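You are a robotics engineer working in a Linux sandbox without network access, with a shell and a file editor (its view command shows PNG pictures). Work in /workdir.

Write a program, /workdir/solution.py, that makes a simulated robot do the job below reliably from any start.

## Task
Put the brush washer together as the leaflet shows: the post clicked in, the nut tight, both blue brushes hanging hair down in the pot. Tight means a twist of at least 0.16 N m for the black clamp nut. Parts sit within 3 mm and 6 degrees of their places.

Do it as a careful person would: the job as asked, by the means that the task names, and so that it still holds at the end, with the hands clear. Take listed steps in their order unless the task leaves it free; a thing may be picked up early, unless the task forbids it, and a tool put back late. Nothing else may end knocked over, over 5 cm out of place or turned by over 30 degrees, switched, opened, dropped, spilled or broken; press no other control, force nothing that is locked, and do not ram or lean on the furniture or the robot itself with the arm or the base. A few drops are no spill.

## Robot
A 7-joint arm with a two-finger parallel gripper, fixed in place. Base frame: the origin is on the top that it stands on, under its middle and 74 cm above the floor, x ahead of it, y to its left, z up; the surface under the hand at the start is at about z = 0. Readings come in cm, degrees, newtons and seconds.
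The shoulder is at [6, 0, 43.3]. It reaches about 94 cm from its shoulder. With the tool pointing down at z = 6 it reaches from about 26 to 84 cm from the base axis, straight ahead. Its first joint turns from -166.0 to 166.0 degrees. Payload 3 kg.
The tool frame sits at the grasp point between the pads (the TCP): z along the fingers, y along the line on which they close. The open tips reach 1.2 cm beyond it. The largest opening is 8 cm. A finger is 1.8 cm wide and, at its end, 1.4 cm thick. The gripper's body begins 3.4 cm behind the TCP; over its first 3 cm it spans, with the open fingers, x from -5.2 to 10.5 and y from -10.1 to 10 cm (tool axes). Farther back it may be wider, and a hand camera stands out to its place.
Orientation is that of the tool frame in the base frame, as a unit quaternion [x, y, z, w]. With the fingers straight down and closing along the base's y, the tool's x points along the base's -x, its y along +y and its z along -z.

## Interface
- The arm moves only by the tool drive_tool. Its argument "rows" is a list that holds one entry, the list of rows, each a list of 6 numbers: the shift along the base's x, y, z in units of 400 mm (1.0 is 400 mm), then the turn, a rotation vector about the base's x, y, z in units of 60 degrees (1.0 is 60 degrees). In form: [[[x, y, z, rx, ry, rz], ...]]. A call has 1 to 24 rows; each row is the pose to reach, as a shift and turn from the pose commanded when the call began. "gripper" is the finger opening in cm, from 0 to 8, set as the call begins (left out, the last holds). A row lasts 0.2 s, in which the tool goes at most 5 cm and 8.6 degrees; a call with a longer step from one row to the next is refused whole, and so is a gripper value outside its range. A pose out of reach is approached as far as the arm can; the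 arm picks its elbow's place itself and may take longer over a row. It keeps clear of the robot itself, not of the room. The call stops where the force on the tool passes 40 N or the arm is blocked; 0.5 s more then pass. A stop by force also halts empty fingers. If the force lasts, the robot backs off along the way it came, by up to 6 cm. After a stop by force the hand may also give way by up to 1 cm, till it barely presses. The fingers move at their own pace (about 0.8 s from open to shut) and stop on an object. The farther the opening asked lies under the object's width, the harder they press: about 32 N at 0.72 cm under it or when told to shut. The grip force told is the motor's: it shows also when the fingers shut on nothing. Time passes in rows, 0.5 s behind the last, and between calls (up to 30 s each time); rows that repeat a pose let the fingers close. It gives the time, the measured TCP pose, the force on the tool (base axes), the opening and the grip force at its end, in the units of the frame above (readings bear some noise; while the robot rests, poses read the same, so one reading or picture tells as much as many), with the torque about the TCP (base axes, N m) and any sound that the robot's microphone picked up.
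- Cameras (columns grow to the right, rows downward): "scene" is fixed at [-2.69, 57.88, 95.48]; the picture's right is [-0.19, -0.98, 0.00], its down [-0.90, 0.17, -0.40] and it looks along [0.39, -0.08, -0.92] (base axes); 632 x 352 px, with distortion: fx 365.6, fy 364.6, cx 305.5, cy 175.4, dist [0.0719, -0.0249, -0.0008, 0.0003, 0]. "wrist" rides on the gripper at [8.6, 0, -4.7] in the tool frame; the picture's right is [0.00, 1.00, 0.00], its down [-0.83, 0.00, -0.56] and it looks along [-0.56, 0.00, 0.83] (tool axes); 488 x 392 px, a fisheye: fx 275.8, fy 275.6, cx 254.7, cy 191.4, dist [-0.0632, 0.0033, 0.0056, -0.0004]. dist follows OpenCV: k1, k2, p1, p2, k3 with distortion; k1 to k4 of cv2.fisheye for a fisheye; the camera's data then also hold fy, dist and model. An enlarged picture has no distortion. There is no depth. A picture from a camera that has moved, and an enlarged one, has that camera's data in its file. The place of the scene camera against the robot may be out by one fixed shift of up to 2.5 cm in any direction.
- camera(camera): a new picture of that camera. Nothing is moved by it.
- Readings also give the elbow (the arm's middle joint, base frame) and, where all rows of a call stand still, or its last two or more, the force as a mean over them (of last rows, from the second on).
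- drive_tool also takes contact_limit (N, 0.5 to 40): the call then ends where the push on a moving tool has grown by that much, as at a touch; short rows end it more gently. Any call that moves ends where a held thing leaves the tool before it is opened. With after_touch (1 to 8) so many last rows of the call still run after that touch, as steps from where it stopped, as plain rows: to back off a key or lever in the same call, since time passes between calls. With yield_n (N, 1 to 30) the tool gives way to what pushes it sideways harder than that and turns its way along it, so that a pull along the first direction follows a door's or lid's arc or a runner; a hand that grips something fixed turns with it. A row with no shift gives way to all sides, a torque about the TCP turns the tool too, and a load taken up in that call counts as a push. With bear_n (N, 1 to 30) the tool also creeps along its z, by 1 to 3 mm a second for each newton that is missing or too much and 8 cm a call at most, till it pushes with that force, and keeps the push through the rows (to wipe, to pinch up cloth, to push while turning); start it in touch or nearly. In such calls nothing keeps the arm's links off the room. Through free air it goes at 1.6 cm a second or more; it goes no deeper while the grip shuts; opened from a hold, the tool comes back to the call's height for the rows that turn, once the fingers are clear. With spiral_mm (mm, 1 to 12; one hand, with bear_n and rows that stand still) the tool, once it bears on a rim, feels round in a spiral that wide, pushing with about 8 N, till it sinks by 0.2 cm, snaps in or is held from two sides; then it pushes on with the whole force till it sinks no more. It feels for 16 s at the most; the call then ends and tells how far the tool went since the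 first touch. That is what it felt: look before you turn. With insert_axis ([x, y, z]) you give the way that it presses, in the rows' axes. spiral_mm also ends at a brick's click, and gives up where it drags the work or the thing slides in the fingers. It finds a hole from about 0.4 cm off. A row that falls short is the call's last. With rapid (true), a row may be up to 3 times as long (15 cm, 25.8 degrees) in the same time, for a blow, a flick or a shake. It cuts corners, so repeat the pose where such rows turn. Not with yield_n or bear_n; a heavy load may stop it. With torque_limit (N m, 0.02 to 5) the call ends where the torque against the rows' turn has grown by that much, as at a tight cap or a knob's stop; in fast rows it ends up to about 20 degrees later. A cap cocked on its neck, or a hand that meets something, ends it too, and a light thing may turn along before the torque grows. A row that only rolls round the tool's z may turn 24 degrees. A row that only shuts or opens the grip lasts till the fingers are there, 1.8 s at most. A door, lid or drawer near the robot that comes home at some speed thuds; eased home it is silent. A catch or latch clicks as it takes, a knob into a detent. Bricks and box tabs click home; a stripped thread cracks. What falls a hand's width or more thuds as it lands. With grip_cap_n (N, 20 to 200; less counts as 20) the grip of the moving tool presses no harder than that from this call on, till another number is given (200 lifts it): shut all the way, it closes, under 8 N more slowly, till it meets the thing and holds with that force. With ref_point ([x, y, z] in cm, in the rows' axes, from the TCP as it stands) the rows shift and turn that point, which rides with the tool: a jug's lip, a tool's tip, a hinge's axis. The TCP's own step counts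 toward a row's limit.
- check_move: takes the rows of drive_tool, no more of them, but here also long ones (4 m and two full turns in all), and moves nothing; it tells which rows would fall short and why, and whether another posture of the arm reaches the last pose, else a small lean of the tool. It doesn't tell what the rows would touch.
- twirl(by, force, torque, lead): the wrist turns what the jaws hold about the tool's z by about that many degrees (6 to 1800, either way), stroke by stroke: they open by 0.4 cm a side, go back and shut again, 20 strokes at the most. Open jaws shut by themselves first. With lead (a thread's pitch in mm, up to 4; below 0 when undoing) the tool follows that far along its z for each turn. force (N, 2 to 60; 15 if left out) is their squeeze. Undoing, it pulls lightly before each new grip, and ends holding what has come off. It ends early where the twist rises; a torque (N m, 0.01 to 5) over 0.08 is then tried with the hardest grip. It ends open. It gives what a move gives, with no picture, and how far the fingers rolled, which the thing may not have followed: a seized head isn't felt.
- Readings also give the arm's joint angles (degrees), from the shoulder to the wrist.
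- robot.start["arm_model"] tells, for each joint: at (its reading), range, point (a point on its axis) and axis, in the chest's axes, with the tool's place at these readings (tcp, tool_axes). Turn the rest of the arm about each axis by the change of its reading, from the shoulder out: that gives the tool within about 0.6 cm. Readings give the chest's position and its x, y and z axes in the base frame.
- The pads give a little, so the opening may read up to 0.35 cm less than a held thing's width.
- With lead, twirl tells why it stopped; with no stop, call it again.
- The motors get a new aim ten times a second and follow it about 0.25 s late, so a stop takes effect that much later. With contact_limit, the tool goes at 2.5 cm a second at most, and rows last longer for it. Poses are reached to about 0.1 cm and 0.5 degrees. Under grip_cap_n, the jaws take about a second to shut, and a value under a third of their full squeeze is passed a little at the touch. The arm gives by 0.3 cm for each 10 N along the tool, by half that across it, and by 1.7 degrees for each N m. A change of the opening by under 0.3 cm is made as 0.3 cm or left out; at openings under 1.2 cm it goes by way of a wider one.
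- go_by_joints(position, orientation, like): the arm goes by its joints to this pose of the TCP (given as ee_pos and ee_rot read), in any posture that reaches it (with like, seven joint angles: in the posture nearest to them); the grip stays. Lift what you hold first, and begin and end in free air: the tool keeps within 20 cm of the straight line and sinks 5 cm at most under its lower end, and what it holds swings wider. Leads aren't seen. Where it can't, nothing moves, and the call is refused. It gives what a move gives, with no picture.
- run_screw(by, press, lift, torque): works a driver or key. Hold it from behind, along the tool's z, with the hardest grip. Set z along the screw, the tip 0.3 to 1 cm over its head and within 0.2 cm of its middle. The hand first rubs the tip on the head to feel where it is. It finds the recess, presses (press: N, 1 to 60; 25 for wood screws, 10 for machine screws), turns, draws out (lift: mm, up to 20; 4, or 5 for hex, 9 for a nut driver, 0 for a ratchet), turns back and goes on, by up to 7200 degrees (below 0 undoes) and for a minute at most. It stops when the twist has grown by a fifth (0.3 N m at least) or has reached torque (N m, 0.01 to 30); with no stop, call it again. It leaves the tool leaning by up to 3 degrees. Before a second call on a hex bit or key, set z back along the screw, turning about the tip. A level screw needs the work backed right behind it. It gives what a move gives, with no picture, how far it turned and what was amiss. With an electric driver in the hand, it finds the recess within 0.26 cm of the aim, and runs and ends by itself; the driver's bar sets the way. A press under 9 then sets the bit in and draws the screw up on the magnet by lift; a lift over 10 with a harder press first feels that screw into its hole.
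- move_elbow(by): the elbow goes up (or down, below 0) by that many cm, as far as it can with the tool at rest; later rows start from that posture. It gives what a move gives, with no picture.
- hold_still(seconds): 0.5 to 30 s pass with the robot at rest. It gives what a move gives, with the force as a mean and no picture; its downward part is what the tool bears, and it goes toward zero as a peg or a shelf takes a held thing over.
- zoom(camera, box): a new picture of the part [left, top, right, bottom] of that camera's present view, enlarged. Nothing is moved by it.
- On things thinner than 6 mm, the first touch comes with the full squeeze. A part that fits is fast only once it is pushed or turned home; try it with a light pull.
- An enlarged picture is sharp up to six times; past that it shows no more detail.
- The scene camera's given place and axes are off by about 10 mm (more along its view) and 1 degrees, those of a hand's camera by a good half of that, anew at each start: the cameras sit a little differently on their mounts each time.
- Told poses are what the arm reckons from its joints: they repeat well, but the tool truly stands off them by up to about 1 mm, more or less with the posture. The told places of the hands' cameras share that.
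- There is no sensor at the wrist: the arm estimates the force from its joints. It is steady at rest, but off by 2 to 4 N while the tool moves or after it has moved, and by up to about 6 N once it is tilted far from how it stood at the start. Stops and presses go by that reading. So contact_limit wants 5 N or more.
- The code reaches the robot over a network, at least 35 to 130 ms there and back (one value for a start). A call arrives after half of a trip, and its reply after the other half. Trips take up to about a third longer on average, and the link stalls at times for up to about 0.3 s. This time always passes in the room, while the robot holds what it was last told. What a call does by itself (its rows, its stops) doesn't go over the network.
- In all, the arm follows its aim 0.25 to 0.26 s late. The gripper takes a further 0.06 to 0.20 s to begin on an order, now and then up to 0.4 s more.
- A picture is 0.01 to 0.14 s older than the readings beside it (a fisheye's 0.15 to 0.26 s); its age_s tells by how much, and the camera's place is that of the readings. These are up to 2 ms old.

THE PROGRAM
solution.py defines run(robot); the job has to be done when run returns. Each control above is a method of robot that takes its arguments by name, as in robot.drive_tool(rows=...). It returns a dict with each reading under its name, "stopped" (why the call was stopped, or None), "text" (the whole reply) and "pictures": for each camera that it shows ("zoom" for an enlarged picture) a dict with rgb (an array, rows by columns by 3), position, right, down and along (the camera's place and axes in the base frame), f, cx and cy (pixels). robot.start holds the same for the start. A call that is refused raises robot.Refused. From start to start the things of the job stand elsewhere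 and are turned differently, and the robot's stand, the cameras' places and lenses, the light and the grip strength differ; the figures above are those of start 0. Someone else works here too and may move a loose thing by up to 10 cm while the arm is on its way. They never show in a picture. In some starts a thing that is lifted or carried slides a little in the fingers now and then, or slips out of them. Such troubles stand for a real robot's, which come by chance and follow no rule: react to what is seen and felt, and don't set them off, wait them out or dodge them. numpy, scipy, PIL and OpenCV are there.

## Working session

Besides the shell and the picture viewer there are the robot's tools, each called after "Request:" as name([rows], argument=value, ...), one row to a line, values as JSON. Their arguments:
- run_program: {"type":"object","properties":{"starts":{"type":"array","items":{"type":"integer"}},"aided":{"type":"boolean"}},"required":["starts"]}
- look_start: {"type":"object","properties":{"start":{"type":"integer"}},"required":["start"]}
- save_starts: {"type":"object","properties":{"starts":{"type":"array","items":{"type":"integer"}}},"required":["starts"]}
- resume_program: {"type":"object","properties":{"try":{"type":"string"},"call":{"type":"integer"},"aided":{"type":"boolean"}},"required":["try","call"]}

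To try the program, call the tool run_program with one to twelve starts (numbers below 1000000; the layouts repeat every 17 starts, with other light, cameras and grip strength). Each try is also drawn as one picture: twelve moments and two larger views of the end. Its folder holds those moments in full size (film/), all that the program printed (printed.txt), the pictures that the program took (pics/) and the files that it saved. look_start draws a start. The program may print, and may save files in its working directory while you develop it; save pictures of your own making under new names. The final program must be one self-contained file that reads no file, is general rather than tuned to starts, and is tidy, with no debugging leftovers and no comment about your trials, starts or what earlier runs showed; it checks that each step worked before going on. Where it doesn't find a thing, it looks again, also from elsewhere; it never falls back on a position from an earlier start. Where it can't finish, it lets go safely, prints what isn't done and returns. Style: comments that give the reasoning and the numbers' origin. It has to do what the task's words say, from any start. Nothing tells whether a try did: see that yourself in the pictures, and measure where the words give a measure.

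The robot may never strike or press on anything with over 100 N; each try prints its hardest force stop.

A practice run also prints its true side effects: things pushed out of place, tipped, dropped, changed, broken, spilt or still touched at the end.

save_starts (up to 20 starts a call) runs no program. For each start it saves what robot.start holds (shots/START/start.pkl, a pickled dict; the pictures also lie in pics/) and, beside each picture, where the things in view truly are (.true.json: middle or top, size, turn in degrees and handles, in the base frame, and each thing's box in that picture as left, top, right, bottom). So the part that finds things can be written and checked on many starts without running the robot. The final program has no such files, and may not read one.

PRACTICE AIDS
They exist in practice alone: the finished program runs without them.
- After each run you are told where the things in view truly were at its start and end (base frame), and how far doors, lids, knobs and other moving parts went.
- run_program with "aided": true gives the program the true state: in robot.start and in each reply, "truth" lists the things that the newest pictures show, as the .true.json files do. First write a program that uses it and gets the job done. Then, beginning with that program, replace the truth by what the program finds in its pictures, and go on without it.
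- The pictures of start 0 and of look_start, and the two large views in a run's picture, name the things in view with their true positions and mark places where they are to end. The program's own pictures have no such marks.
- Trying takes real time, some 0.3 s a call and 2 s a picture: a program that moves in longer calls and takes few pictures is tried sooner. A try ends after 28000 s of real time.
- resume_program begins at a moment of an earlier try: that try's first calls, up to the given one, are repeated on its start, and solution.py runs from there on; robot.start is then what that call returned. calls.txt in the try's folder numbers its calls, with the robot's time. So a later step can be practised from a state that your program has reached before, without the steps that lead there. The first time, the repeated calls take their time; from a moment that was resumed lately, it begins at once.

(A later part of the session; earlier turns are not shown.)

```bash
cd /workdir && cat src/70_job.py
```

```text
# ---------------------------------------------------------------- handling the parts

class Handling(NamedTuple):
    """How a kind of part is gripped and set in."""
    # Where the TCP goes (x and z in the part's frame), and the width that the fingers read there.
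    # The first spot serves to mount the part, the others only to move it to a handier place.
    spots: tuple
    spins: tuple                         # turns of the hand about the part's axis that grip it alike
    leans: tuple                         # and its leans about the closing line; large ones serve a fallen part
    opening: float                       # of the fingers, before and after the grip
    entry: float                         # how far above its seat it first meets the other parts
    slack: float                         # how far above its seat it may come to a stop once it is in
    catch: float                         # how far beside its seat it still finds its way in
    swing: float                         # how far it is apt to swing in the fingers between two looks
    sides: tuple = (0.0,)                # how far beside the spot the fingers close


def leans_to(most, step=15):
    return tuple(range(-most, most + 1, step))


HANDLING = {
    # The pot is wider than the fingers open, so it is taken by its wall.
    "pot": Handling(((0, 4.2, 0.4), (0, 5.9, 0.45)), ANY_SPIN, leans_to(45), opening=3.0,
                    entry=0.8, slack=0.4, catch=0.15, swing=2, sides=(3.98, -3.98)),
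    "sieve": Handling(((0, 6.1, 1.3),), ANY_SPIN, leans_to(140, 14), opening=3.0,
                      entry=5.8, slack=0.5, catch=0.2, swing=2),
    "post": Handling(((0, 9.25, 1.6), (0, 5.0, 1.6), (0, 1.0, 1.6)), (0, 90, 180, 270), leans_to(135), opening=4.0,
                     entry=1.4, slack=0.6, catch=0.2, swing=2),
    # The hanger's sides are parallel at its wide end only, far from its centre of weight.
    "hanger": Handling(((7.95, 1.0, 6.35),), (0, 180), leans_to(30, 10), opening=WIDE_OPEN,
                       entry=2.0, slack=0.4, catch=0.1, swing=8),
    # The nut slides over the stud's end till its thread bears, about 0.7 above its seat.
    "nut": Handling(((0, 1.55, 2.7), (0, 0.6, 2.7)), ANY_SPIN, leans_to(180), opening=5.0,
                    entry=1.1, slack=0.92, catch=0.11, swing=1),
    # A brush is taken across its collar; the hand then lies nearly level when the brush hangs.
    "brush": Handling(((0, 1.6, 1.25), (0, 4.5, 0.65), (0, -2.5, 0.65), (0, 7.4, 0.4)), tuple(range(0, 360, 15)),
                      (75, 82, 90, 105, -65, -75, -90, -105), opening=3.0, entry=8.5, slack=0.8, catch=0.2, swing=4),
}
ORDER = ("pot", "sieve", "post", "hanger", "nut", "brush 1", "brush 2")
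WASHER = ("foot", "pot", "sieve", "post", "hanger")      # what the fingers come close to at a seat
GROUND = ("table", "block", "rest")                      # and where a part lies ready
STANDOFF = 9.0                           # the hand looks at a part from this far back
HOVER = 3.0                              # a carried part clears what it is to enter by this much
TOUCH = 7.0                              # a touch, clear of the 4 N that the force errs by in motion
TWIST = 0.3                              # N m: the 0.16 asked for, and the 0.12 that the reading errs by
ATTEMPTS = 10                            # for each part
# Till the nut clamps it, the hanger droops as far as the play of its square hole lets it.
DROOP = shift(0.8) @ turn(y=6) @ shift(-0.8)
# Spots on a honeycomb, from the middle outwards; each point between them is within 1 of one.
PROBES = sorted(((1.5 * (a + b / 2), 1.3 * b) for a in range(-2, 3) for b in range(-2, 3) if abs(a + b) < 3),
                key=lambda spot: np.hypot(*spot))


class Job:
    def __init__(self, robot):
        self.robot, self.world = robot, World()
        self.planner = Planner(robot.start, self.world)
        self.arm = Arm(robot, self.planner)
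        self.eye = Eye(robot, self.arm)
        self.survey = Survey(self.arm, self.eye, self.world)
        self.mounted = self.survey.mounted
        self.set_in = set()              # the parts that the hand has set in their seats, and fastened if need be
        self.missing = {}                # where each part that is being looked for was last known to be
        self.origin = None               # where the held part was taken from
        self.width = 0.0                 # what the fingers should read on it
        self.bias = ITSELF               # what the pictures err by on the held part, in the tool frame
        self.shown = 0.0                 # the share of its edges that showed when it was gripped
        self.hold_seen = True            # whether the last picture showed how it lies in the fingers

    # ---- planning

    def seat(self, name):
        """The part's place in the foot's frame."""
        if kind(name) != "brush":
            return SEAT[name]
        holes = [self.mounted["hanger"] @ shift(x, y, HANGER_TOP) for x, y in HOLES]
        holes = [at for at in holes if all(gap(at, other) > 2 for other in self.mounted.values())]
        # The hole farther from the robot is filled first, while no other brush stands in the way.
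        return max(holes, key=lambda at: gap(self.world["foot"] @ at, shift(*self.planner.shoulder)))

    def seats(self, name):
        """The seat, in all the turns that the part fits it in."""
        spins = (0,) if name == "hanger" else HANDLING[kind(name)].spins
        return [self.seat(name) @ turn(z=spin) for spin in spins]

    def free_spot(self, name):
        """A spot of the table with room for the part, between the places where things first stood."""
        ground = self.survey.ground
        spots = np.array([a + (b - a) * part for a in ground for b in ground for part in (0.25, 0.5)])
        room = self.world.distance(spots, ("table", name))
        # The arm is most at ease about 50 cm from its shoulder.
        ease = np.minimum(room, 14) - 0.3 * np.abs(np.linalg.norm((spots - self.planner.shoulder)[:, :2], axis=1) - 50)
        return shift(*spots[ease.argmax()])

    def grips(self, name, spot):
        """The tool poses that would grip the part at that spot, from above and clear of what it lies on."""
        how, world, pose = HANDLING[kind(name)], self.world, self.world[name]
        tips = [(x, y, FINGER_REACH) for x in (-FINGER_HALF, FINGER_HALF) for y in (-spot[2] / 2, spot[2] / 2)]
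        tools = [pose @ shift(spot[0], 0, spot[1]) @ turn(z=spin) @ shift(y=side) @ fingers_down(0, lean)
                 for spin in how.spins for side in how.sides for lean in how.leans]
        # Only a brush that hangs in the washer is taken with the hand level.
        flattest = 0.3 if kind(name) == "brush" and tilt(pose) < 30 else -0.6
        tools = [tool for tool in tools if tool[2, 2] < flattest and abs(tool[2, 1]) < 0.3]
        # The fingertips stay 0.15 above the table, the floor of the brushes' rest, the foot and the block.
        floor = world.table + REST_FLOOR * (kind(name) == "brush" and pose[2, 3] > world.table + 1.2)
        rises = [0.15 - min(ends[:, 2].min() - floor, world.distance(ends, world.keys() - {"foot", "block"}).min())
                 for tool in tools for ends in [carry(tool, tips)]]
        return [raised(tool, max(rise, 0)) for tool, rise in zip(tools, rises) if rise < FINGER_REACH]

    def ways_in(self, name, hold, places, joints):
        """Rates the hand's moves above each of the places, down to it and back from it.

        Gives the cost, index and first posture of the best."""
        how, goals = HANDLING[kind(name)], places @ inverse(hold)
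        # The fingers have to open sideways.
        level = np.flatnonzero(np.abs(goals[:, 2, 1]) < np.abs(goals[:, 2, 1]).min() + 0.1)
        ways = [[raised(goal, how.entry + HOVER), goal, backed(goal, STANDOFF)] for goal in goals[level]]
        costs, postures = self.planner.rate(ways, joints, how.opening, WASHER + GROUND, load_of({name: hold}))
        return costs.min(), level[costs.argmin()], postures[costs.argmin()]

    def plan(self, name, places, spot):
        """The tool pose, posture and width that best serve both to take the part and to set it in a place."""
        how, world = HANDLING[kind(name)], self.world
        tools = self.grips(name, spot)
        if not tools:
            return None
        costs, postures = self.planner.rate([[backed(tool, STANDOFF), tool, raised(tool, how.entry + HOVER)]
                                             for tool in tools], self.arm.joints, how.opening, (name, *GROUND))
        costs += [8 * (1 + tool[2, 2]) + 5 * abs(tool[2, 1]) for tool in tools]      # upright is best
        pose, options = world.pop(name), []
        for i in np.argsort(costs)[:np.isfinite(costs).sum()]:
            cost = self.ways_in(name, inverse(tools[i]) @ pose, places, postures[i])[0]
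            if np.isfinite(cost):
                options.append((costs[i] + cost, i))
            if len(options) == 10:
                break
        world[name] = pose
        say("plan", name, [round(float(c), 1) for c, _ in sorted(options)[:1]], [ps(inverse(pose) @ tools[i]) for _, i in sorted(options)[:1]])
        return (tools[min(options)[1]], postures[min(options)[1]], spot[2]) if options else None

    # ---- watching

    def sight(self, name):
        """Measures a part from the standoff; gives what it was measured by, and the pictures."""
        world, expected = self.world, self.world[name]
        # The bright steel of the post hardly shows against the table; the block that it stands in does.
        in_block = name == "post" and "block" in world and gap(expected, raised(world["block"], BLOCK_TOP)) < 0.8
        parts = {"block": shift(z=-BLOCK_TOP), name: ITSELF} if in_block else {name: ITSELF}
        views = self.eye.closer(self.eye.look(), parts, expected, world.but(*parts))
        pose, share = self.survey.follow(parts, expected, views)
        say("sight", name, round(share, 2), ps(inverse(expected) @ pose))
        if share < DOUBTFUL:
            raise Setback(f"the {name} is not where it was")
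        world.update({part: pose @ at for part, at in parts.items()})
        if gap(pose, expected) > 2 or pose[:3, 0] @ expected[:3, 0] < 0.98:
            raise Setback(f"the {name} has moved")
        return parts, views

    def hold_in(self, view):
        """The held part as it should show, in the tool frame, and the sharpest picture of it."""
        parts = {name: self.bias @ hold for name, hold in self.arm.held.items()}
        return parts, self.eye.closer(view, parts, view.tool, self.world.but())[-1:]

    def learn_bias(self, view):
        """Before the gripped part is lifted, whatever else the picture shows of it is the picture's error."""
        self.bias = ITSELF
        parts, views = self.hold_in(view)
        pose, self.shown = measure(views, parts, view.tool, (0.1, 0.1, 0.1, 0.5, 0.7, 0.7), self.world.but(),
                                   view.tool, 0.2)
        self.bias = inverse(view.tool) @ pose
        say("bias", round(self.shown, 2), ps(self.bias))

    def check_hold(self, view):
        """Corrects the held part's pose if it has moved in the fingers by more than the pictures err."""
        (name, hold), = self.arm.held.items()
        (parts, views), tool, swing = self.hold_in(view), view.tool, HANDLING[kind(name)].swing
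        # The fingers let it slide downwards and swing about their closing line.  Only a brush is
        # turned over in the air, so that it may have slid another way before.
        frame = tool @ turn(y=np.degrees(np.arctan2(-tool[2, 0], -tool[2, 2])))
        sideways = (0, -0.35, 0.35) if kind(name) == "brush" else (0,)
        points = load_of({name: ITSELF})[:, :3]
        farthest = carry(tool @ hold, points)[:, 2].max() - tool[2, 3] + FINGER_REACH
        rivals = nudges(x=sideways, z=np.arange(0, max(farthest, 0.4), 0.35),
                        about_y=np.arange(-(swing // 4), swing // 4 + 1) * 4)
        pose, share = measure(views, parts, tool, (0.02 + 0.4 * max(sideways), 0.03, 0.2, 0.4, swing / 3, 0.4),
                              self.world.but(), frame, 0.2, rivals, enough=0.9 * self.shown)
        seen = inverse(self.bias) @ inverse(tool) @ pose @ parts[name]
        say("hold", name, round(self.shown, 2), round(share, 2), self.arm.width, ps(seen @ inverse(hold)))
        moved = np.linalg.norm(carry(seen, points) - carry(hold, points), axis=1).max()
        # In its true pose it shows 0.8 or more of what it did at first, in a wrong one about half.
        self.hold_seen = share > 0.65 * self.shown
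        if moved > 0.15 and self.hold_seen and share > DOUBTFUL:
            say("slip", name, ps(seen @ inverse(hold)))
            self.arm.held[name] = seen

    def well_gripped(self):
        """False if the fingers are on a thinner or thicker piece than was meant, or the part has swung far."""
        return abs(self.arm.width - self.width) < 0.25 and self.hold_seen

    def observe(self):
        """Checks the hold and, if enough of it is in sight, the washer's place."""
        world, view, foot = self.world, self.eye.look(), self.world["foot"]
        self.check_hold(view)
        if not self.hold_seen:
            raise Setback("the part has turned in the fingers")
        if self.survey.washer_in_sight(view.tool) > IN_SIGHT:
            parts = self.survey.landmarks()
            found = self.survey.track(self.eye.closer(view, parts, foot, world.but(*parts) | self.arm.carried))
            if not found or gap(world["foot"], foot) > 1.5:
                raise Setback("the washer is not where it was")

    def is_in(self, name, place, tolerance):
        """Whether the held part has come down into the place."""
        x, y, z = (self.arm.carried[name] - place)[:3, 3]
        say("miss", name, round(np.hypot(x, y), 2), round(z, 2))
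        return np.hypot(x, y) < tolerance and -0.5 < z < HANDLING[kind(name)].slack

    def sits(self, name):
        """Whether the part, as last measured, is in its seat, with a margin to the 3 mm and 6 degrees asked for."""
        place = self.world["foot"] @ self.seat(name) @ (DROOP if name == "hanger" else ITSELF)
        # Only the sieve is free to stand off its middle; the others, once in, can't be far from it.
        return (name in self.set_in and tilt(inverse(place) @ self.world[name]) < 4.5
                and gap(place, self.world[name]) < (0.22 if name == "sieve" else 0.35))

    # ---- taking

    def take(self, name, tool, posture, width):
        how, arm, world = HANDLING[kind(name)], self.arm, self.world
        grip = inverse(world[name]) @ tool
        arm.grip(how.opening)
        arm.travel(backed(tool, STANDOFF), posture)
        parts, views = self.sight(name)
        tool = world[name] @ grip
        if not (arm.line(backed(tool, 5), contact_limit=TOUCH) and arm.line(backed(tool, 0.4), 0.4, contact_limit=TOUCH)):
            raise Setback(f"the hand met something on its way to the {name}")
        # A second look from so much nearer tells depth from place, and shows that the part is still there.
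        others = world.but(*parts)
        near = self.eye.closer(self.eye.look(), parts, world[name], others)
        pose, share = measure(views + near, parts, world[name], LEVEL, others, rivals=NEARER_OR_FARTHER)
        still = measure(near, parts, pose, (0.03,) * 6, others, reach=0.05)[1]
        say("near", name, round(share, 2), round(still, 2), ps(inverse(world[name]) @ pose))
        if min(share, still) < DOUBTFUL:
            raise Setback(f"the {name} is not between the fingers")
        world[name] = pose
        arm.aim = arm.pose
        if not arm.line(pose @ grip, 0.15, rest=1, contact_limit=TOUCH):
            arm.line(backed(arm.pose, 0.1))
        # Closing, the fingers centre the part between them and square it; the rest stays as it was.
        x, _, z = (inverse(arm.pose) @ pose @ grip)[:3, 3]
        arm.grip(0)
        self.width, self.hold_seen = width, True
        say("width", name, arm.width, arm.force)
        if not self.well_gripped():
            raise Setback(f"the fingers closed to {arm.width:.1f} cm on the {name}")
        self.origin = world.pop(name)
        arm.held = {name: shift(x, 0, z) @ inverse(grip)}
        self.learn_bias(self.eye.look())

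    def lift(self, name):
        """Lifts the held part straight up into free air, and further if it slides down in the fingers."""
        arm = self.arm
        for height in (HANDLING[kind(name)].entry + HOVER, HOVER):
            if self.world.distance(carry(arm.pose, arm.load[:, :3])).min() > HOVER / 2:
                return
            if not arm.line(raised(arm.aim, height), 0.8):
                raise Setback(f"the {name} is caught on something")
            self.check_hold(self.eye.look())

    def fetch(self, name):
        """Grips the part so that it can be mounted; if no grip serves, it is first laid down more handily."""
        if name not in self.world:
            raise Setback(f"the {name} was not found")
        how = HANDLING[kind(name)]
        for _ in range(3):
            if plan := self.plan(name, self.world["foot"] @ self.seats(name), how.spots[0]):
                return self.take(name, *plan)
            free = self.free_spot(name)
            for resting, spot in itertools.product(rests(name), how.spots):
                places = [free @ turn(z=yaw) @ resting @ turn(z=spin)
                          for yaw in ANY_SPIN for spin in (how.spins if tilt(resting) > 1 else (0,))]
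                if plan := self.plan(name, places, spot):
                    self.take(name, *plan)
                    self.set_aside(name, places)
                    break
            else:
                break
        raise Setback(f"the {name} can't be gripped where it is")

    # ---- setting down

    def way_to(self, name, places):
        """Which of the places the held part is best brought to, and the hand's pose and posture above it."""
        hold = self.arm.held[name]
        cost, choice, posture = self.ways_in(name, hold, places, self.arm.joints)
        if np.isinf(cost):
            raise Setback(f"the {name} can't be brought to its place as it is held")
        return choice, raised(places[choice] @ inverse(hold), HANDLING[kind(name)].entry + HOVER), posture

    def vantage(self, above, posture):
        """If the hand and its load would hide the washer there: a pose and posture near by that show it."""
        if self.survey.washer_in_sight(above) > IN_SIGHT + 3:
            return []
        tools = [shift(*carry(turn(z=azimuth), (out, 0, up))) @ above
                 for azimuth in ANY_SPIN for out in (7, 13) for up in (-7, 0, 6)]
        costs, postures = self.planner.rate([[tool] for tool in tools], posture, self.arm.width,
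                                            load=self.arm.load + (0, 0, 0, 2))
        for i in np.flatnonzero(np.isfinite(costs)):
            seen = self.survey.washer_in_sight(tools[i])
            costs[i] += 0.1 * gap(tools[i], above) - 0.15 * min(seen, 50) if seen > IN_SIGHT + 3 else np.inf
        say("vantage", round(costs.min(), 1), (tools[costs.argmin()] - above)[:3, 3].round(), self.survey.washer_in_sight(tools[costs.argmin()]))
        return [(tools[costs.argmin()], postures[costs.argmin()])] if np.isfinite(costs.min()) else []

    def settle(self, name, place):
        """Sets the held part down from above the place, which is a function since the washer may shift.

        Where it meets a rim it is lifted and tried beside: rubbing round would drag the washer along."""
        how, arm = HANDLING[kind(name)], self.arm

        def goal(height, x=0.0, y=0.0):
            return shift(x * how.catch, y * how.catch, height) @ place() @ inverse(arm.held[name])

        # It stops once on the way, since a part that has slid in the fingers comes down sooner.
        arm.line(goal(how.entry + 1.2), 1.0, rest=1, contact_limit=2 * TOUCH)
        self.observe()
        # Steering from where the hand truly stands takes out what the arm falls short by.
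        arm.aim = arm.pose
        for probe in PROBES:
            arm.line(goal(how.entry + 0.3, *probe), 1.0, rest=1, contact_limit=2 * TOUCH)
            if name == "hanger":
                # It swings up in the fingers before a touch is felt, so its square hole has to catch by itself.
                if arm.line(goal(1.1, *probe), 0.15, contact_limit=TOUCH):
                    arm.wobble(goal(0.35, *probe), 0.17)
                    say("wobble", arm.reply["stopped"], arm.force)
            touched = not arm.line(goal(-0.2 if name == "hanger" else -0.6, *probe), 0.15, contact_limit=TOUCH)
            say("lower", touched, round(arm.pose[2, 3] - goal(0)[2, 3], 2), ps(inverse(goal(0)) @ arm.pose), arm.force)
            # The long parts may give way in the fingers, so the hand's height alone proves nothing for them.
            if how.swing > 2:
                self.observe()
            if self.is_in(name, place(), 0.8):
                return
            rise = goal(how.entry + 0.3)[2, 3] - arm.pose[2, 3]
            if not touched or rise < 0 or name == "hanger":
                break
            arm.line(raised(arm.pose, rise), 0.5)
            self.check_hold(self.eye.look())
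        raise Setback(f"the {name} did not go into its place")

    def insert(self, name):
        """Carries the held part to the washer and sets it in."""
        arm, world, seats = self.arm, self.world, self.seats(name)
        self.lift(name)
        choice, above, posture = self.way_to(name, world["foot"] @ seats)
        for stop in self.vantage(above, posture) + [(above, posture)]:
            if self.well_gripped():
                arm.travel(*stop)
                self.observe()
        if not self.well_gripped():
            raise Setback(f"the {name} has slid out of its grip")
        self.settle(name, lambda: world["foot"] @ seats[choice])

    def set_aside(self, name, places):
        """Puts the held part down in one of the places."""
        self.lift(name)
        choice, above, posture = self.way_to(name, places)
        self.arm.travel(above, posture)
        self.check_hold(self.eye.look())
        self.settle(name, lambda: places[choice])
        self.let_go(name)

    def put_back(self, name):
        """Returns the held part to where it was taken from or, failing that, lowers it onto a free spot."""
        arm = self.arm
        if self.hold_seen:
            with suppress(Setback):
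                self.set_aside(name, [self.origin])
        if arm.held:
            with suppress(Setback):
                self.lift(name)
                # High enough for the longest part, however it hangs.
                above, slant = raised(self.free_spot(name), 18), shift(*-arm.pose[:3, 3]) @ arm.pose
                arm.go([above @ turn(z=yaw) @ slant for yaw in ANY_SPIN])
        if arm.held:
            arm.line(raised(arm.aim, self.world.table - arm.aim[2, 3]), 0.4, contact_limit=TOUCH)
            self.let_go(name)

    def let_go(self, name):
        """Opens the fingers and, if they are close to anything, draws them straight back."""
        arm = self.arm
        self.world.update(arm.carried)
        arm.held = {}
        arm.grip(max(arm.opening, HANDLING[kind(name)].opening))
        if self.planner.room(arm.pose[None], finger_balls(arm.width))[0] < HOVER:
            arm.line(backed(arm.aim, STANDOFF), 1.5)

    # ---- fastening

    def press_home(self):
        """Presses the post down ever harder, till it clicks."""
        arm = self.arm
        touch, resting = arm.aim, arm.force[2]
        # The arm gives by 0.3 cm for each 10 N, and the click takes 25 N at the most.
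        for depth in np.arange(0.3, 2.6, 0.15):
            if "snap" in arm.heard or arm.force[2] - resting > 30 or not arm.line(raised(touch, -depth), 0.1, rest=2):
                break
        say("press", arm.heard.strip(), arm.force, round(depth, 2))
        arm.line(raised(arm.aim, arm.pose[2, 3] - arm.aim[2, 3]), 0.2)
        if "snap" not in arm.heard:
            raise Setback("the post did not click in")

    def tighten(self):
        """Screws down the nut that sits on the stud, with the hand upright."""
        arm, how = self.arm, HANDLING["nut"]
        spot = how.spots[0][1] * UP
        upright = shift(*carry(arm.pose @ arm.held.pop("nut"), spot)) @ fingers_down(heading(arm.pose))
        if tilt(inverse(upright) @ arm.pose) > 2 or gap(upright, arm.pose) > 0.2:
            arm.grip(how.opening)
            arm.line(upright, 0.5, rest=1)
        seated = carry(self.world["foot"] @ SEAT["nut"], spot)[2]
        # It has six turns to go, and one call of the twirl makes at least two.
        for _ in range(6):
            reply = arm.note(self.robot.twirl(by=1800, force=15, torque=TWIST, lead=10 * PITCH))
            arm.aim = arm.pose
            say("twirl", reply["fingers rolled"], reply["stopped"], round(arm.pose[2, 3] - seated, 2), ps(inverse(upright) @ arm.pose))
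            if reply["stopped"] and "twist" not in reply["stopped"]:
                raise Setback(f"the nut could not be turned ({reply['stopped']})")
            if reply["stopped"] and arm.pose[2, 3] < seated + 0.55:
                return
            if arm.pose[2, 3] < seated - 0.3:
                break
        raise Setback("the nut did not come tight")

    # ---- the whole

    def assemble(self, name):
        """Brings the part from wherever it is to its seat, fastens it and lets it go."""
        # Even a part that falls straight into its seat is taken again and set down properly.
        self.set_in.discard(name)
        if not self.arm.held:
            self.fetch(name)
        # A post or nut that is in already may be fast there, and is not pulled at.
        if name not in ("post", "nut") or not self.is_in(name, self.world["foot"] @ self.seat(name), 0.5):
            self.insert(name)
        if name == "post":
            self.press_home()
        if name == "nut":
            self.tighten()
        self.set_in.add(name)
        self.let_go(name)

    def confirm(self, name):
        """Counts the part as mounted if it is seen, from all round, to sit in its seat."""
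        seat = self.seat(name) @ (DROOP if name == "hanger" else ITSELF)
        if self.survey.examine(name, self.world["foot"] @ seat) < DOUBTFUL or not self.sits(name):
            raise Setback(f"the {name} does not sit as it should")
        # The nut has drawn the hanger level, and turned it as far as the play of its square hole allows.
        if name == "nut":
            self.mounted["hanger"] = SEAT["hanger"]
            if self.survey.examine("hanger", self.world["foot"] @ SEAT["hanger"]) > LIKELY:
                self.mounted["hanger"] = inverse(self.world["foot"]) @ self.world["hanger"]
            if tilt(self.mounted["hanger"]) > 3:
                self.set_in.discard(name)
                raise Setback("the nut does not clamp the hanger")
        self.mounted[name] = inverse(self.world["foot"]) @ self.world[name]
        self.survey.set_foot(self.world["foot"])

    def recover(self, name, attempt):
        """A part in the hand is tried twice more and then put back.  With the hand empty, it is looked for anew."""
        if self.arm.held and (attempt % 3 == 0 or not self.well_gripped()):
            self.put_back(name)
        if not self.arm.held:
            last = self.missing.setdefault(name, self.world.get(name, self.arm.pose))
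            self.let_go(name)
            self.survey.locate(name, last, self.seat(name))
            del self.missing[name]

    def mount(self, name, attempt):
        if attempt:
            self.recover(name, attempt)
        if not (attempt and name in self.world and self.sits(name)):
            self.assemble(name)
        self.confirm(name)
        # A brush that hung there before may have been jolted out.
        for other in [other for other in self.mounted if other != name and kind(other) == kind(name)]:
            del self.mounted[other]
            self.confirm(other)

    def carry_out(self):
        """Works through the steps, each as often as it needs, till all are done or one has no attempts left."""
        attempts = Counter()
        while todo := ["table"] * (not self.survey.ground) + [name for name in ORDER if name not in self.mounted]:
            step = todo[0]
            if attempts[step] == ATTEMPTS:
                return
            say("==", step, attempts[step])
            try:
                if step == "table":
                    self.survey.begin()
                else:
                    self.mount(step, attempts[step])
            except Setback as setback:
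                print(f"Setback: {setback}.")
                say("setback", setback)
            attempts[step] += 1

    def withdraw(self):
        """Puts down whatever is still held, and takes the hand well clear."""
        arm, anyway = self.arm, suppress(Setback, self.robot.Refused)
        for name in list(arm.held):
            with anyway:
                self.put_back(name)
        with anyway:
            arm.go([self.survey.high_up(self.survey.azimuth(arm.pose) + offset) for offset in (0, 30, -30)])


def run(robot):
    job = Job(robot)
    try:
        job.carry_out()
    except robot.Refused as refusal:
        print(f"The robot refused a call: {refusal}")
    finally:
        job.withdraw()
    left = [name for name in ORDER if name not in job.mounted]
    print(f"Not done: {', '.join(left)} not mounted." if left else "The brush washer is put together.")
```

```bash
cd /workdir && cat src/30_arm.py src/40_see.py
```

```text
# ---------------------------------------------------------------- moving

class Arm:
    """Moves the robot and keeps track of its last readings and of the pose last commanded."""

    def __init__(self, robot, planner):
        self.robot, self.planner = robot, planner
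        self.opening = WIDE_OPEN
        self.held = {}                   # the held part's pose in the tool frame, by its name
        self.heard = ""
        self.note(robot.start)
        self.aim = self.pose

    def note(self, reply):
        self.reply = reply
        self.pose = shift(*reply["ee_pos"])
        self.pose[:3, :3] = Rotation.from_quat(reply["ee_rot"]).as_matrix()
        self.joints = np.radians(reply["joint angles"])
        self.width = reply["width"]
        self.force = np.array(reply.get("mean force", reply["wrist_force"]))
        self.heard += " " + str(reply.get("heard", ""))
        # The thinnest grip, on the pot's wall, still reads 0.3 cm.
        if self.held and (self.width < 0.15 or "left the tool" in str(reply["stopped"])):
            self.aim = self.pose
            raise Setback(f"the {self.held.popitem()[0]} slipped out of the fingers")
        return reply

    def holding(self, tool):
        """Where the held part is, by its name, if the tool is at that pose."""
        return {name: tool @ hold for name, hold in self.held.items()}

    @property
    def carried(self):
        return self.holding(self.pose)

    @property
    def load(self):
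        return load_of(self.held)

    def rows_to(self, goal, fractions):
        move = (goal[:3, 3] - self.aim[:3, 3]) / 40
        spin = np.degrees(rotation_vectors(goal[:3, :3] @ self.aim[:3, :3].T)) / 60
        return [[(np.r_[move, spin] * fraction).tolist() for fraction in fractions]]

    def line(self, goal, step=3.0, rest=0, **options):
        """Goes straight to the pose, step cm a row, and rests there; False if it was stopped."""
        while True:
            angle = np.degrees(np.linalg.norm(rotation_vectors(goal[:3, :3] @ self.aim[:3, :3].T)))
            count = max(int(np.ceil(max(gap(goal, self.aim) / step, angle / 6))), 1)
            now = min(count, 24 - rest)
            fractions = [(i + 1) / count for i in range(now)] + [1.0] * (rest if now == count else 0)
            rows = self.rows_to(goal, fractions)
            if self.note(self.robot.drive_tool(rows=rows, **options))["stopped"]:
                self.aim = self.pose
                return False
            if now == count:
                self.aim = goal
                return True
            last = np.array(rows[0][-1])
            position = self.aim[:3, 3] + 40 * last[:3]
            self.aim = turn(*(60 * last[3:])) @ self.aim
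            self.aim[:3, 3] = position

    def wobble(self, goal, radius):
        """Goes to the pose in three level circles round the straight way, as one feels for a tight fit."""
        steps = np.arange(1, 25)
        rows = np.array(self.rows_to(goal, steps / 24))
        rows[0, :-1, :2] += radius / 40 * np.c_[np.cos(steps * np.pi / 4), np.sin(steps * np.pi / 4)][:-1]
        stopped = self.note(self.robot.drive_tool(rows=rows.tolist(), contact_limit=15))["stopped"]
        self.aim = self.pose if stopped else goal

    def grip(self, opening):
        self.opening = opening
        self.note(self.robot.drive_tool(rows=[[[0.0] * 6]], gripper=opening))

    def travel(self, goal, posture):
        """Goes to the pose, in that posture, by a path that keeps clear of everything known."""
        route = self.planner.path(self.joints, posture, np.r_[HAND_BALLS, finger_balls(self.width), self.load])
        # Short legs keep the robot's own joint motion near the one that was checked.
        legs = np.concatenate([np.linspace(a, b, int(np.abs((b - a) * (1, 1, 1, 1, 1, 1, 0.5)).max() / 0.8) + 2)[1:]
                               for a, b in zip(route, route[1:])])
        poses = self.planner.forward(legs)[0]
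        poses[-1] = goal
        for pose, joints in zip(poses, legs):
            try:
                reply = self.robot.go_by_joints(
                    position=pose[:3, 3].tolist(), like=np.degrees(joints).tolist(),
                    orientation=Rotation.from_matrix(pose[:3, :3]).as_quat().tolist())
            except self.robot.Refused as refusal:
                raise Setback(f"the arm refused its way ({refusal})")
            self.note(reply)
            self.aim = self.pose if reply["stopped"] else pose
            if reply["stopped"] or gap(self.pose, pose) > 1:
                raise Setback(f"the arm was stopped on its way ({reply['stopped']})")

    def go(self, stations, drawbacks=0.0):
        """Travels to the best of the poses; tells which, or None if none can be reached."""
        if not len(stations):
            return None
        costs, postures = self.planner.rate([[pose] for pose in stations], self.joints, self.width, load=self.load)
        for choice in np.argsort(costs + drawbacks)[:min(np.isfinite(costs).sum(), 4)]:
            with suppress(NoWay):
                self.travel(stations[choice], postures[choice])
                return choice
        return None


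# ---------------------------------------------------------------- pictures

def nudge(x):
    """The small change of pose given as a shift and a rotation vector."""
    return shift(*x[:3]) @ turn(*x[3:6])


def hand_solids(width):
    """What the hand hides from its own camera, in the tool frame: pads, their holders and the body."""
    fingers = [box(half_x, (outer - inner) / 2, back, front, y=side * (width + inner + outer) / 2)
               for side in (-1, 1)
               for half_x, inner, outer, back, front in ((1.0, -0.05, 1.5, -1.3, 1.3), (1.1, 0.5, 3.0, -3.4, -0.6))]
    return fingers + [box(1.5, 10.2, -12, -3.55)]


def colours_of(rgb):
    """Maps, 0 to 1, of how well each pixel has the colours of the parts.  The bare table counts as white."""
    rgb = cv2.GaussianBlur(rgb.astype(np.float32), (0, 0), 0.7)
    least = rgb.min(2)
    low, high = np.percentile(least, (70, 95))
    red, green, blue = np.moveaxis(rgb / np.maximum(rgb[(least >= low) & (least <= high)].mean(0), 1), 2, 0)
    light = (red + green + blue) / 3 + 0.02
    warm, yellow = (red - green) / light, (green - blue) / light

    def ramp(values, none, full):
        return np.clip((values - none) / (full - none), 0, 1)

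    # The limits lie between what the parts, and the floor and furniture, showed under many lights.
    return {"green": ramp(warm, -0.02, -0.15) * ramp(yellow, -0.25, -0.1), "red": ramp(warm, 0.35, 0.7),
            "blue": ramp(yellow, -0.1, -0.35), "wood": ramp(yellow, 0.1, 0.17) * ramp(warm, 0.6, 0.35) * (warm > 0),
            "black": ramp(light, 0.6, 0.35) * ramp(np.hypot(warm, yellow), 0.4, 0.2),
            "brown": ramp(warm, 0.08, 0.25), "grey": ramp(np.hypot(warm, yellow), 0.25, 0.12)}


class View:
    """A picture of the hand camera, with the tool's pose and what the hand hid at that time."""

    def __init__(self, picture, tool, mount, width):
        self.picture, self.tool, self.mount, self.width = picture, tool, mount, width
        self.size = np.array(picture["rgb"].shape[1::-1])
        self.fisheye = "dist" in picture     # an enlargement has no distortion
        self.hand = hand_solids(width)

    @cached_property
    def image(self):
        # The square root evens out the grain between dark and bright.
        return cv2.GaussianBlur(np.sqrt(self.picture["rgb"].astype(np.float32) / 255), (0, 0), 0.7)

    @cached_property
    def colours(self):
        return colours_of(self.picture["rgb"])

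    @property
    def camera(self):
        return self.tool @ self.mount

    def project(self, points):
        """Pixels of points in the camera's frame."""
        lens = self.picture
        if not self.fisheye:
            return lens["f"] * points[..., :2] / np.maximum(points[..., 2:], 0.1) + (lens["cx"], lens["cy"])
        side = np.hypot(points[..., 0], points[..., 1]) + 1e-9
        angle = np.arctan2(side, points[..., 2])
        bent = angle * np.polyval([*lens["dist"][::-1], 1], angle ** 2) / side
        # The fisheye counts from the corner of its first pixel, the arrays from that pixel's middle.
        return points[..., :2] * bent[..., None] * (lens["f"], lens["fy"]) + (lens["cx"] - 0.5, lens["cy"] - 0.5)

    def pixels(self, points):
        return self.project(carry(inverse(self.camera), points))

    def covers(self, pixels):
        """Whether pixels lie in the picture, and off the fisheye's dark corners."""
        inside = ((pixels > 3) & (pixels < self.size - 4)).all(-1)
        if self.fisheye:
            inside &= np.linalg.norm(pixels - (self.picture["cx"], self.picture["cy"]), axis=-1) < FISHEYE_RIM
        return inside

    def shows(self, points, things):
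        """Whether points are in the picture and not behind the hand or one of the things."""
        seen = self.covers(self.pixels(points))
        screens = [(self.tool, self.hand)] + [(pose, bodies(name)) for name, pose in things.items()]
        for pose, solids in screens:
            back = inverse(pose)
            local, eye = carry(back, points), carry(back, self.camera[:3, 3])
            for solid in solids:
                seen &= ~solid.hides(local, eye)
        return seen

    def open_to(self, things):
        """The map of a fisheye's pixels that neither the hand nor one of the things covers."""
        lens = self.picture
        columns, rows = (np.linspace(1, side - 2, side // 3) for side in self.size)
        bent = (np.stack(np.meshgrid(columns, rows), -1).reshape(-1, 2) - (lens["cx"], lens["cy"])) / lens["f"]
        angle = wanted = np.linalg.norm(bent, axis=1, keepdims=True)
        for _ in range(6):
            angle = wanted / np.polyval([*lens["dist"][::-1], 1], angle ** 2)
        far = carry(self.camera, 300 * np.c_[np.sin(angle) * unit(bent), np.cos(angle)])
        mask = self.shows(far, things).reshape(len(rows), len(columns)).astype(np.uint8)
        return cv2.erode(cv2.resize(mask, tuple(self.size), interpolation=cv2.INTER_NEAREST), np.ones((5, 5)))

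    def edge_map(self, blur):
        """For each pixel the edge near it, as a vector of twice its angle, about 1 long if it is clear."""
        down, right = (slope - cv2.GaussianBlur(slope, (0, 0), 4) for slope in np.gradient(self.image, axis=(0, 1)))
        xx, xy, yy = (right * right).sum(2), (right * down).sum(2), (down * down).sum(2)
        doubled = np.stack([xx - yy, 2 * xy], -1) / (xx + yy + FAINT ** 2)[..., None]
        return cv2.GaussianBlur(doubled, (0, 0), blur) * np.hypot(1, 0.6 * blur)

    def outline(self, name, pose, things, spacing=None):
        """The edges of a thing that should show: points and directions, in its own frame."""
        eye = carry(inverse(pose), self.camera[:3, 3])
        spacing = spacing or 5 * np.linalg.norm(eye) / self.picture["f"]      # five pixels
        points, ways = (np.concatenate(each) for each in
                        zip(*(solid.edges(eye, spacing) for solid in SOLIDS[kind(name)])))
        seen = self.shows(carry(pose, points), {**things, name: pose})
        return points[seen], ways[seen]

    def across(self, points, ways):
        """Pixels of edge points given in the camera's frame, and the directions square to the edges."""
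        pixels = self.project(points)
        return pixels, unit(self.project(points + 0.02 * ways) - pixels)[..., ::-1] * (-1, 1)

    def seek(self, pixels, normals, reach):
        """Offsets along the normals to the best edge within reach pixels, and that edge's contrast."""
        steps = np.linspace(-1, 1, 25) * (reach + 1)
        stride = steps[1] - steps[0]
        spots = (pixels[:, None, None] + normals[:, None, None] * steps[:, None, None]
                 + normals[:, None, None, ::-1] * (-1, 1) * np.arange(-2, 3)[:, None]).astype(np.float32)
        spots = spots.reshape(len(pixels), -1, 2)
        profile = cv2.remap(self.image, spots, None, cv2.INTER_LINEAR, borderMode=cv2.BORDER_REPLICATE)
        profile = profile.reshape(len(pixels), len(steps), 5, 3).mean(2)
        slope = np.linalg.norm(np.gradient(profile, axis=1), axis=2) / min(stride, 1)
        before, here, after = slope[:, :-2], slope[:, 1:-1], slope[:, 2:]
        # Of several edges a near one is preferred, unless it is much fainter.
        merit = ((here >= before) & (here > after)) * here * np.exp(-2 * (steps[1:-1] / reach) ** 2)
        best = np.arange(len(pixels)), merit.argmax(1)
        fine = 0.5 * (before - after)[best] / np.minimum((before - 2 * here + after)[best], -1e-9)
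        return steps[1:-1][best[1]] + stride * fine.clip(-1, 1), here[best] * (merit[best] > 0)


FISHEYE_RIM = 255                        # pixels from the middle
CROWD = 25                               # edge points of one direction that count in full
FAINT = 0.012                            # an edge's least slope per pixel, about twice the grain's


def fit(views, place, spread, reach, things):
    """Finds the unknowns that lay the edges of things on those in the pictures.

    place(x, view) gives the things' poses by name, and the camera's pose.  The unknowns are expected
    within spread of zero, the edges within reach cm of where they then lie.  Also gives the share of
    the edges that were found."""
    spread = np.array(spread, float)
    x = np.zeros(len(spread))
    outlines = [{name: view.outline(name, pose, {**things, **poses}) for name, pose in poses.items()}
                for view in views for poses in [place(x, view)[0]]]
    used = [(view, outline) for view, outline in zip(views, outlines) if sum(len(p) for p, _ in outline.values()) > 5]
    if not used:
        return x, 0.0

    def seen(x, view, outline):
        poses, camera = place(x * spread, view)
        frames = {name: inverse(camera) @ pose for name, pose in poses.items()}
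        return (np.concatenate([carry(frames[name], points) for name, (points, _) in outline.items()]),
                np.concatenate([ways @ frames[name][:3, :3].T for name, (_, ways) in outline.items()]))

    for scale in reach * 0.62 ** np.arange(8):
        normal, pull, found, total = np.eye(len(x)), -x, 0, 0
        for view, outline in used:
            points, ways = seen(x, view, outline)
            pixels, normals = view.across(points, ways)
            per_cm = view.picture["f"] / np.median(np.linalg.norm(points, axis=1))
            span = max(scale * per_cm, 2.0)
            offsets, contrast = view.seek(pixels, normals, span)
            slopes = np.stack([((view.project(seen(x + 0.01 * step, view, outline)[0]) - pixels) * normals).sum(1)
                               for step in np.eye(len(x))], 1) / 0.01
            # Edges that run alike tell much the same, so those of a rare direction are worth more.
            worth = np.minimum(CROWD / ((normals @ normals.T) ** 32).sum(1), 1)
            # Neighbouring points err alike, so each counts as good to a pixel or to 0.2 mm only.
            error = max(1.0, 0.02 * per_cm, span / 3)
            weights = worth * np.clip(contrast / FAINT - 0.7, 0, 2) / 2 / (1 + (2 * offsets / error) ** 2) / error ** 2
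            normal += slopes.T @ (slopes * weights[:, None])
            pull += slopes.T @ (offsets * weights)
            found += worth @ ((contrast > FAINT) & (np.abs(offsets) < max(1.0, 0.03 * per_cm)))
            total += worth.sum()
        x = x + np.linalg.solve(normal, pull)
    # A handful of points proves little, however well they fit.
    return x * spread, found / (total + 10)
```

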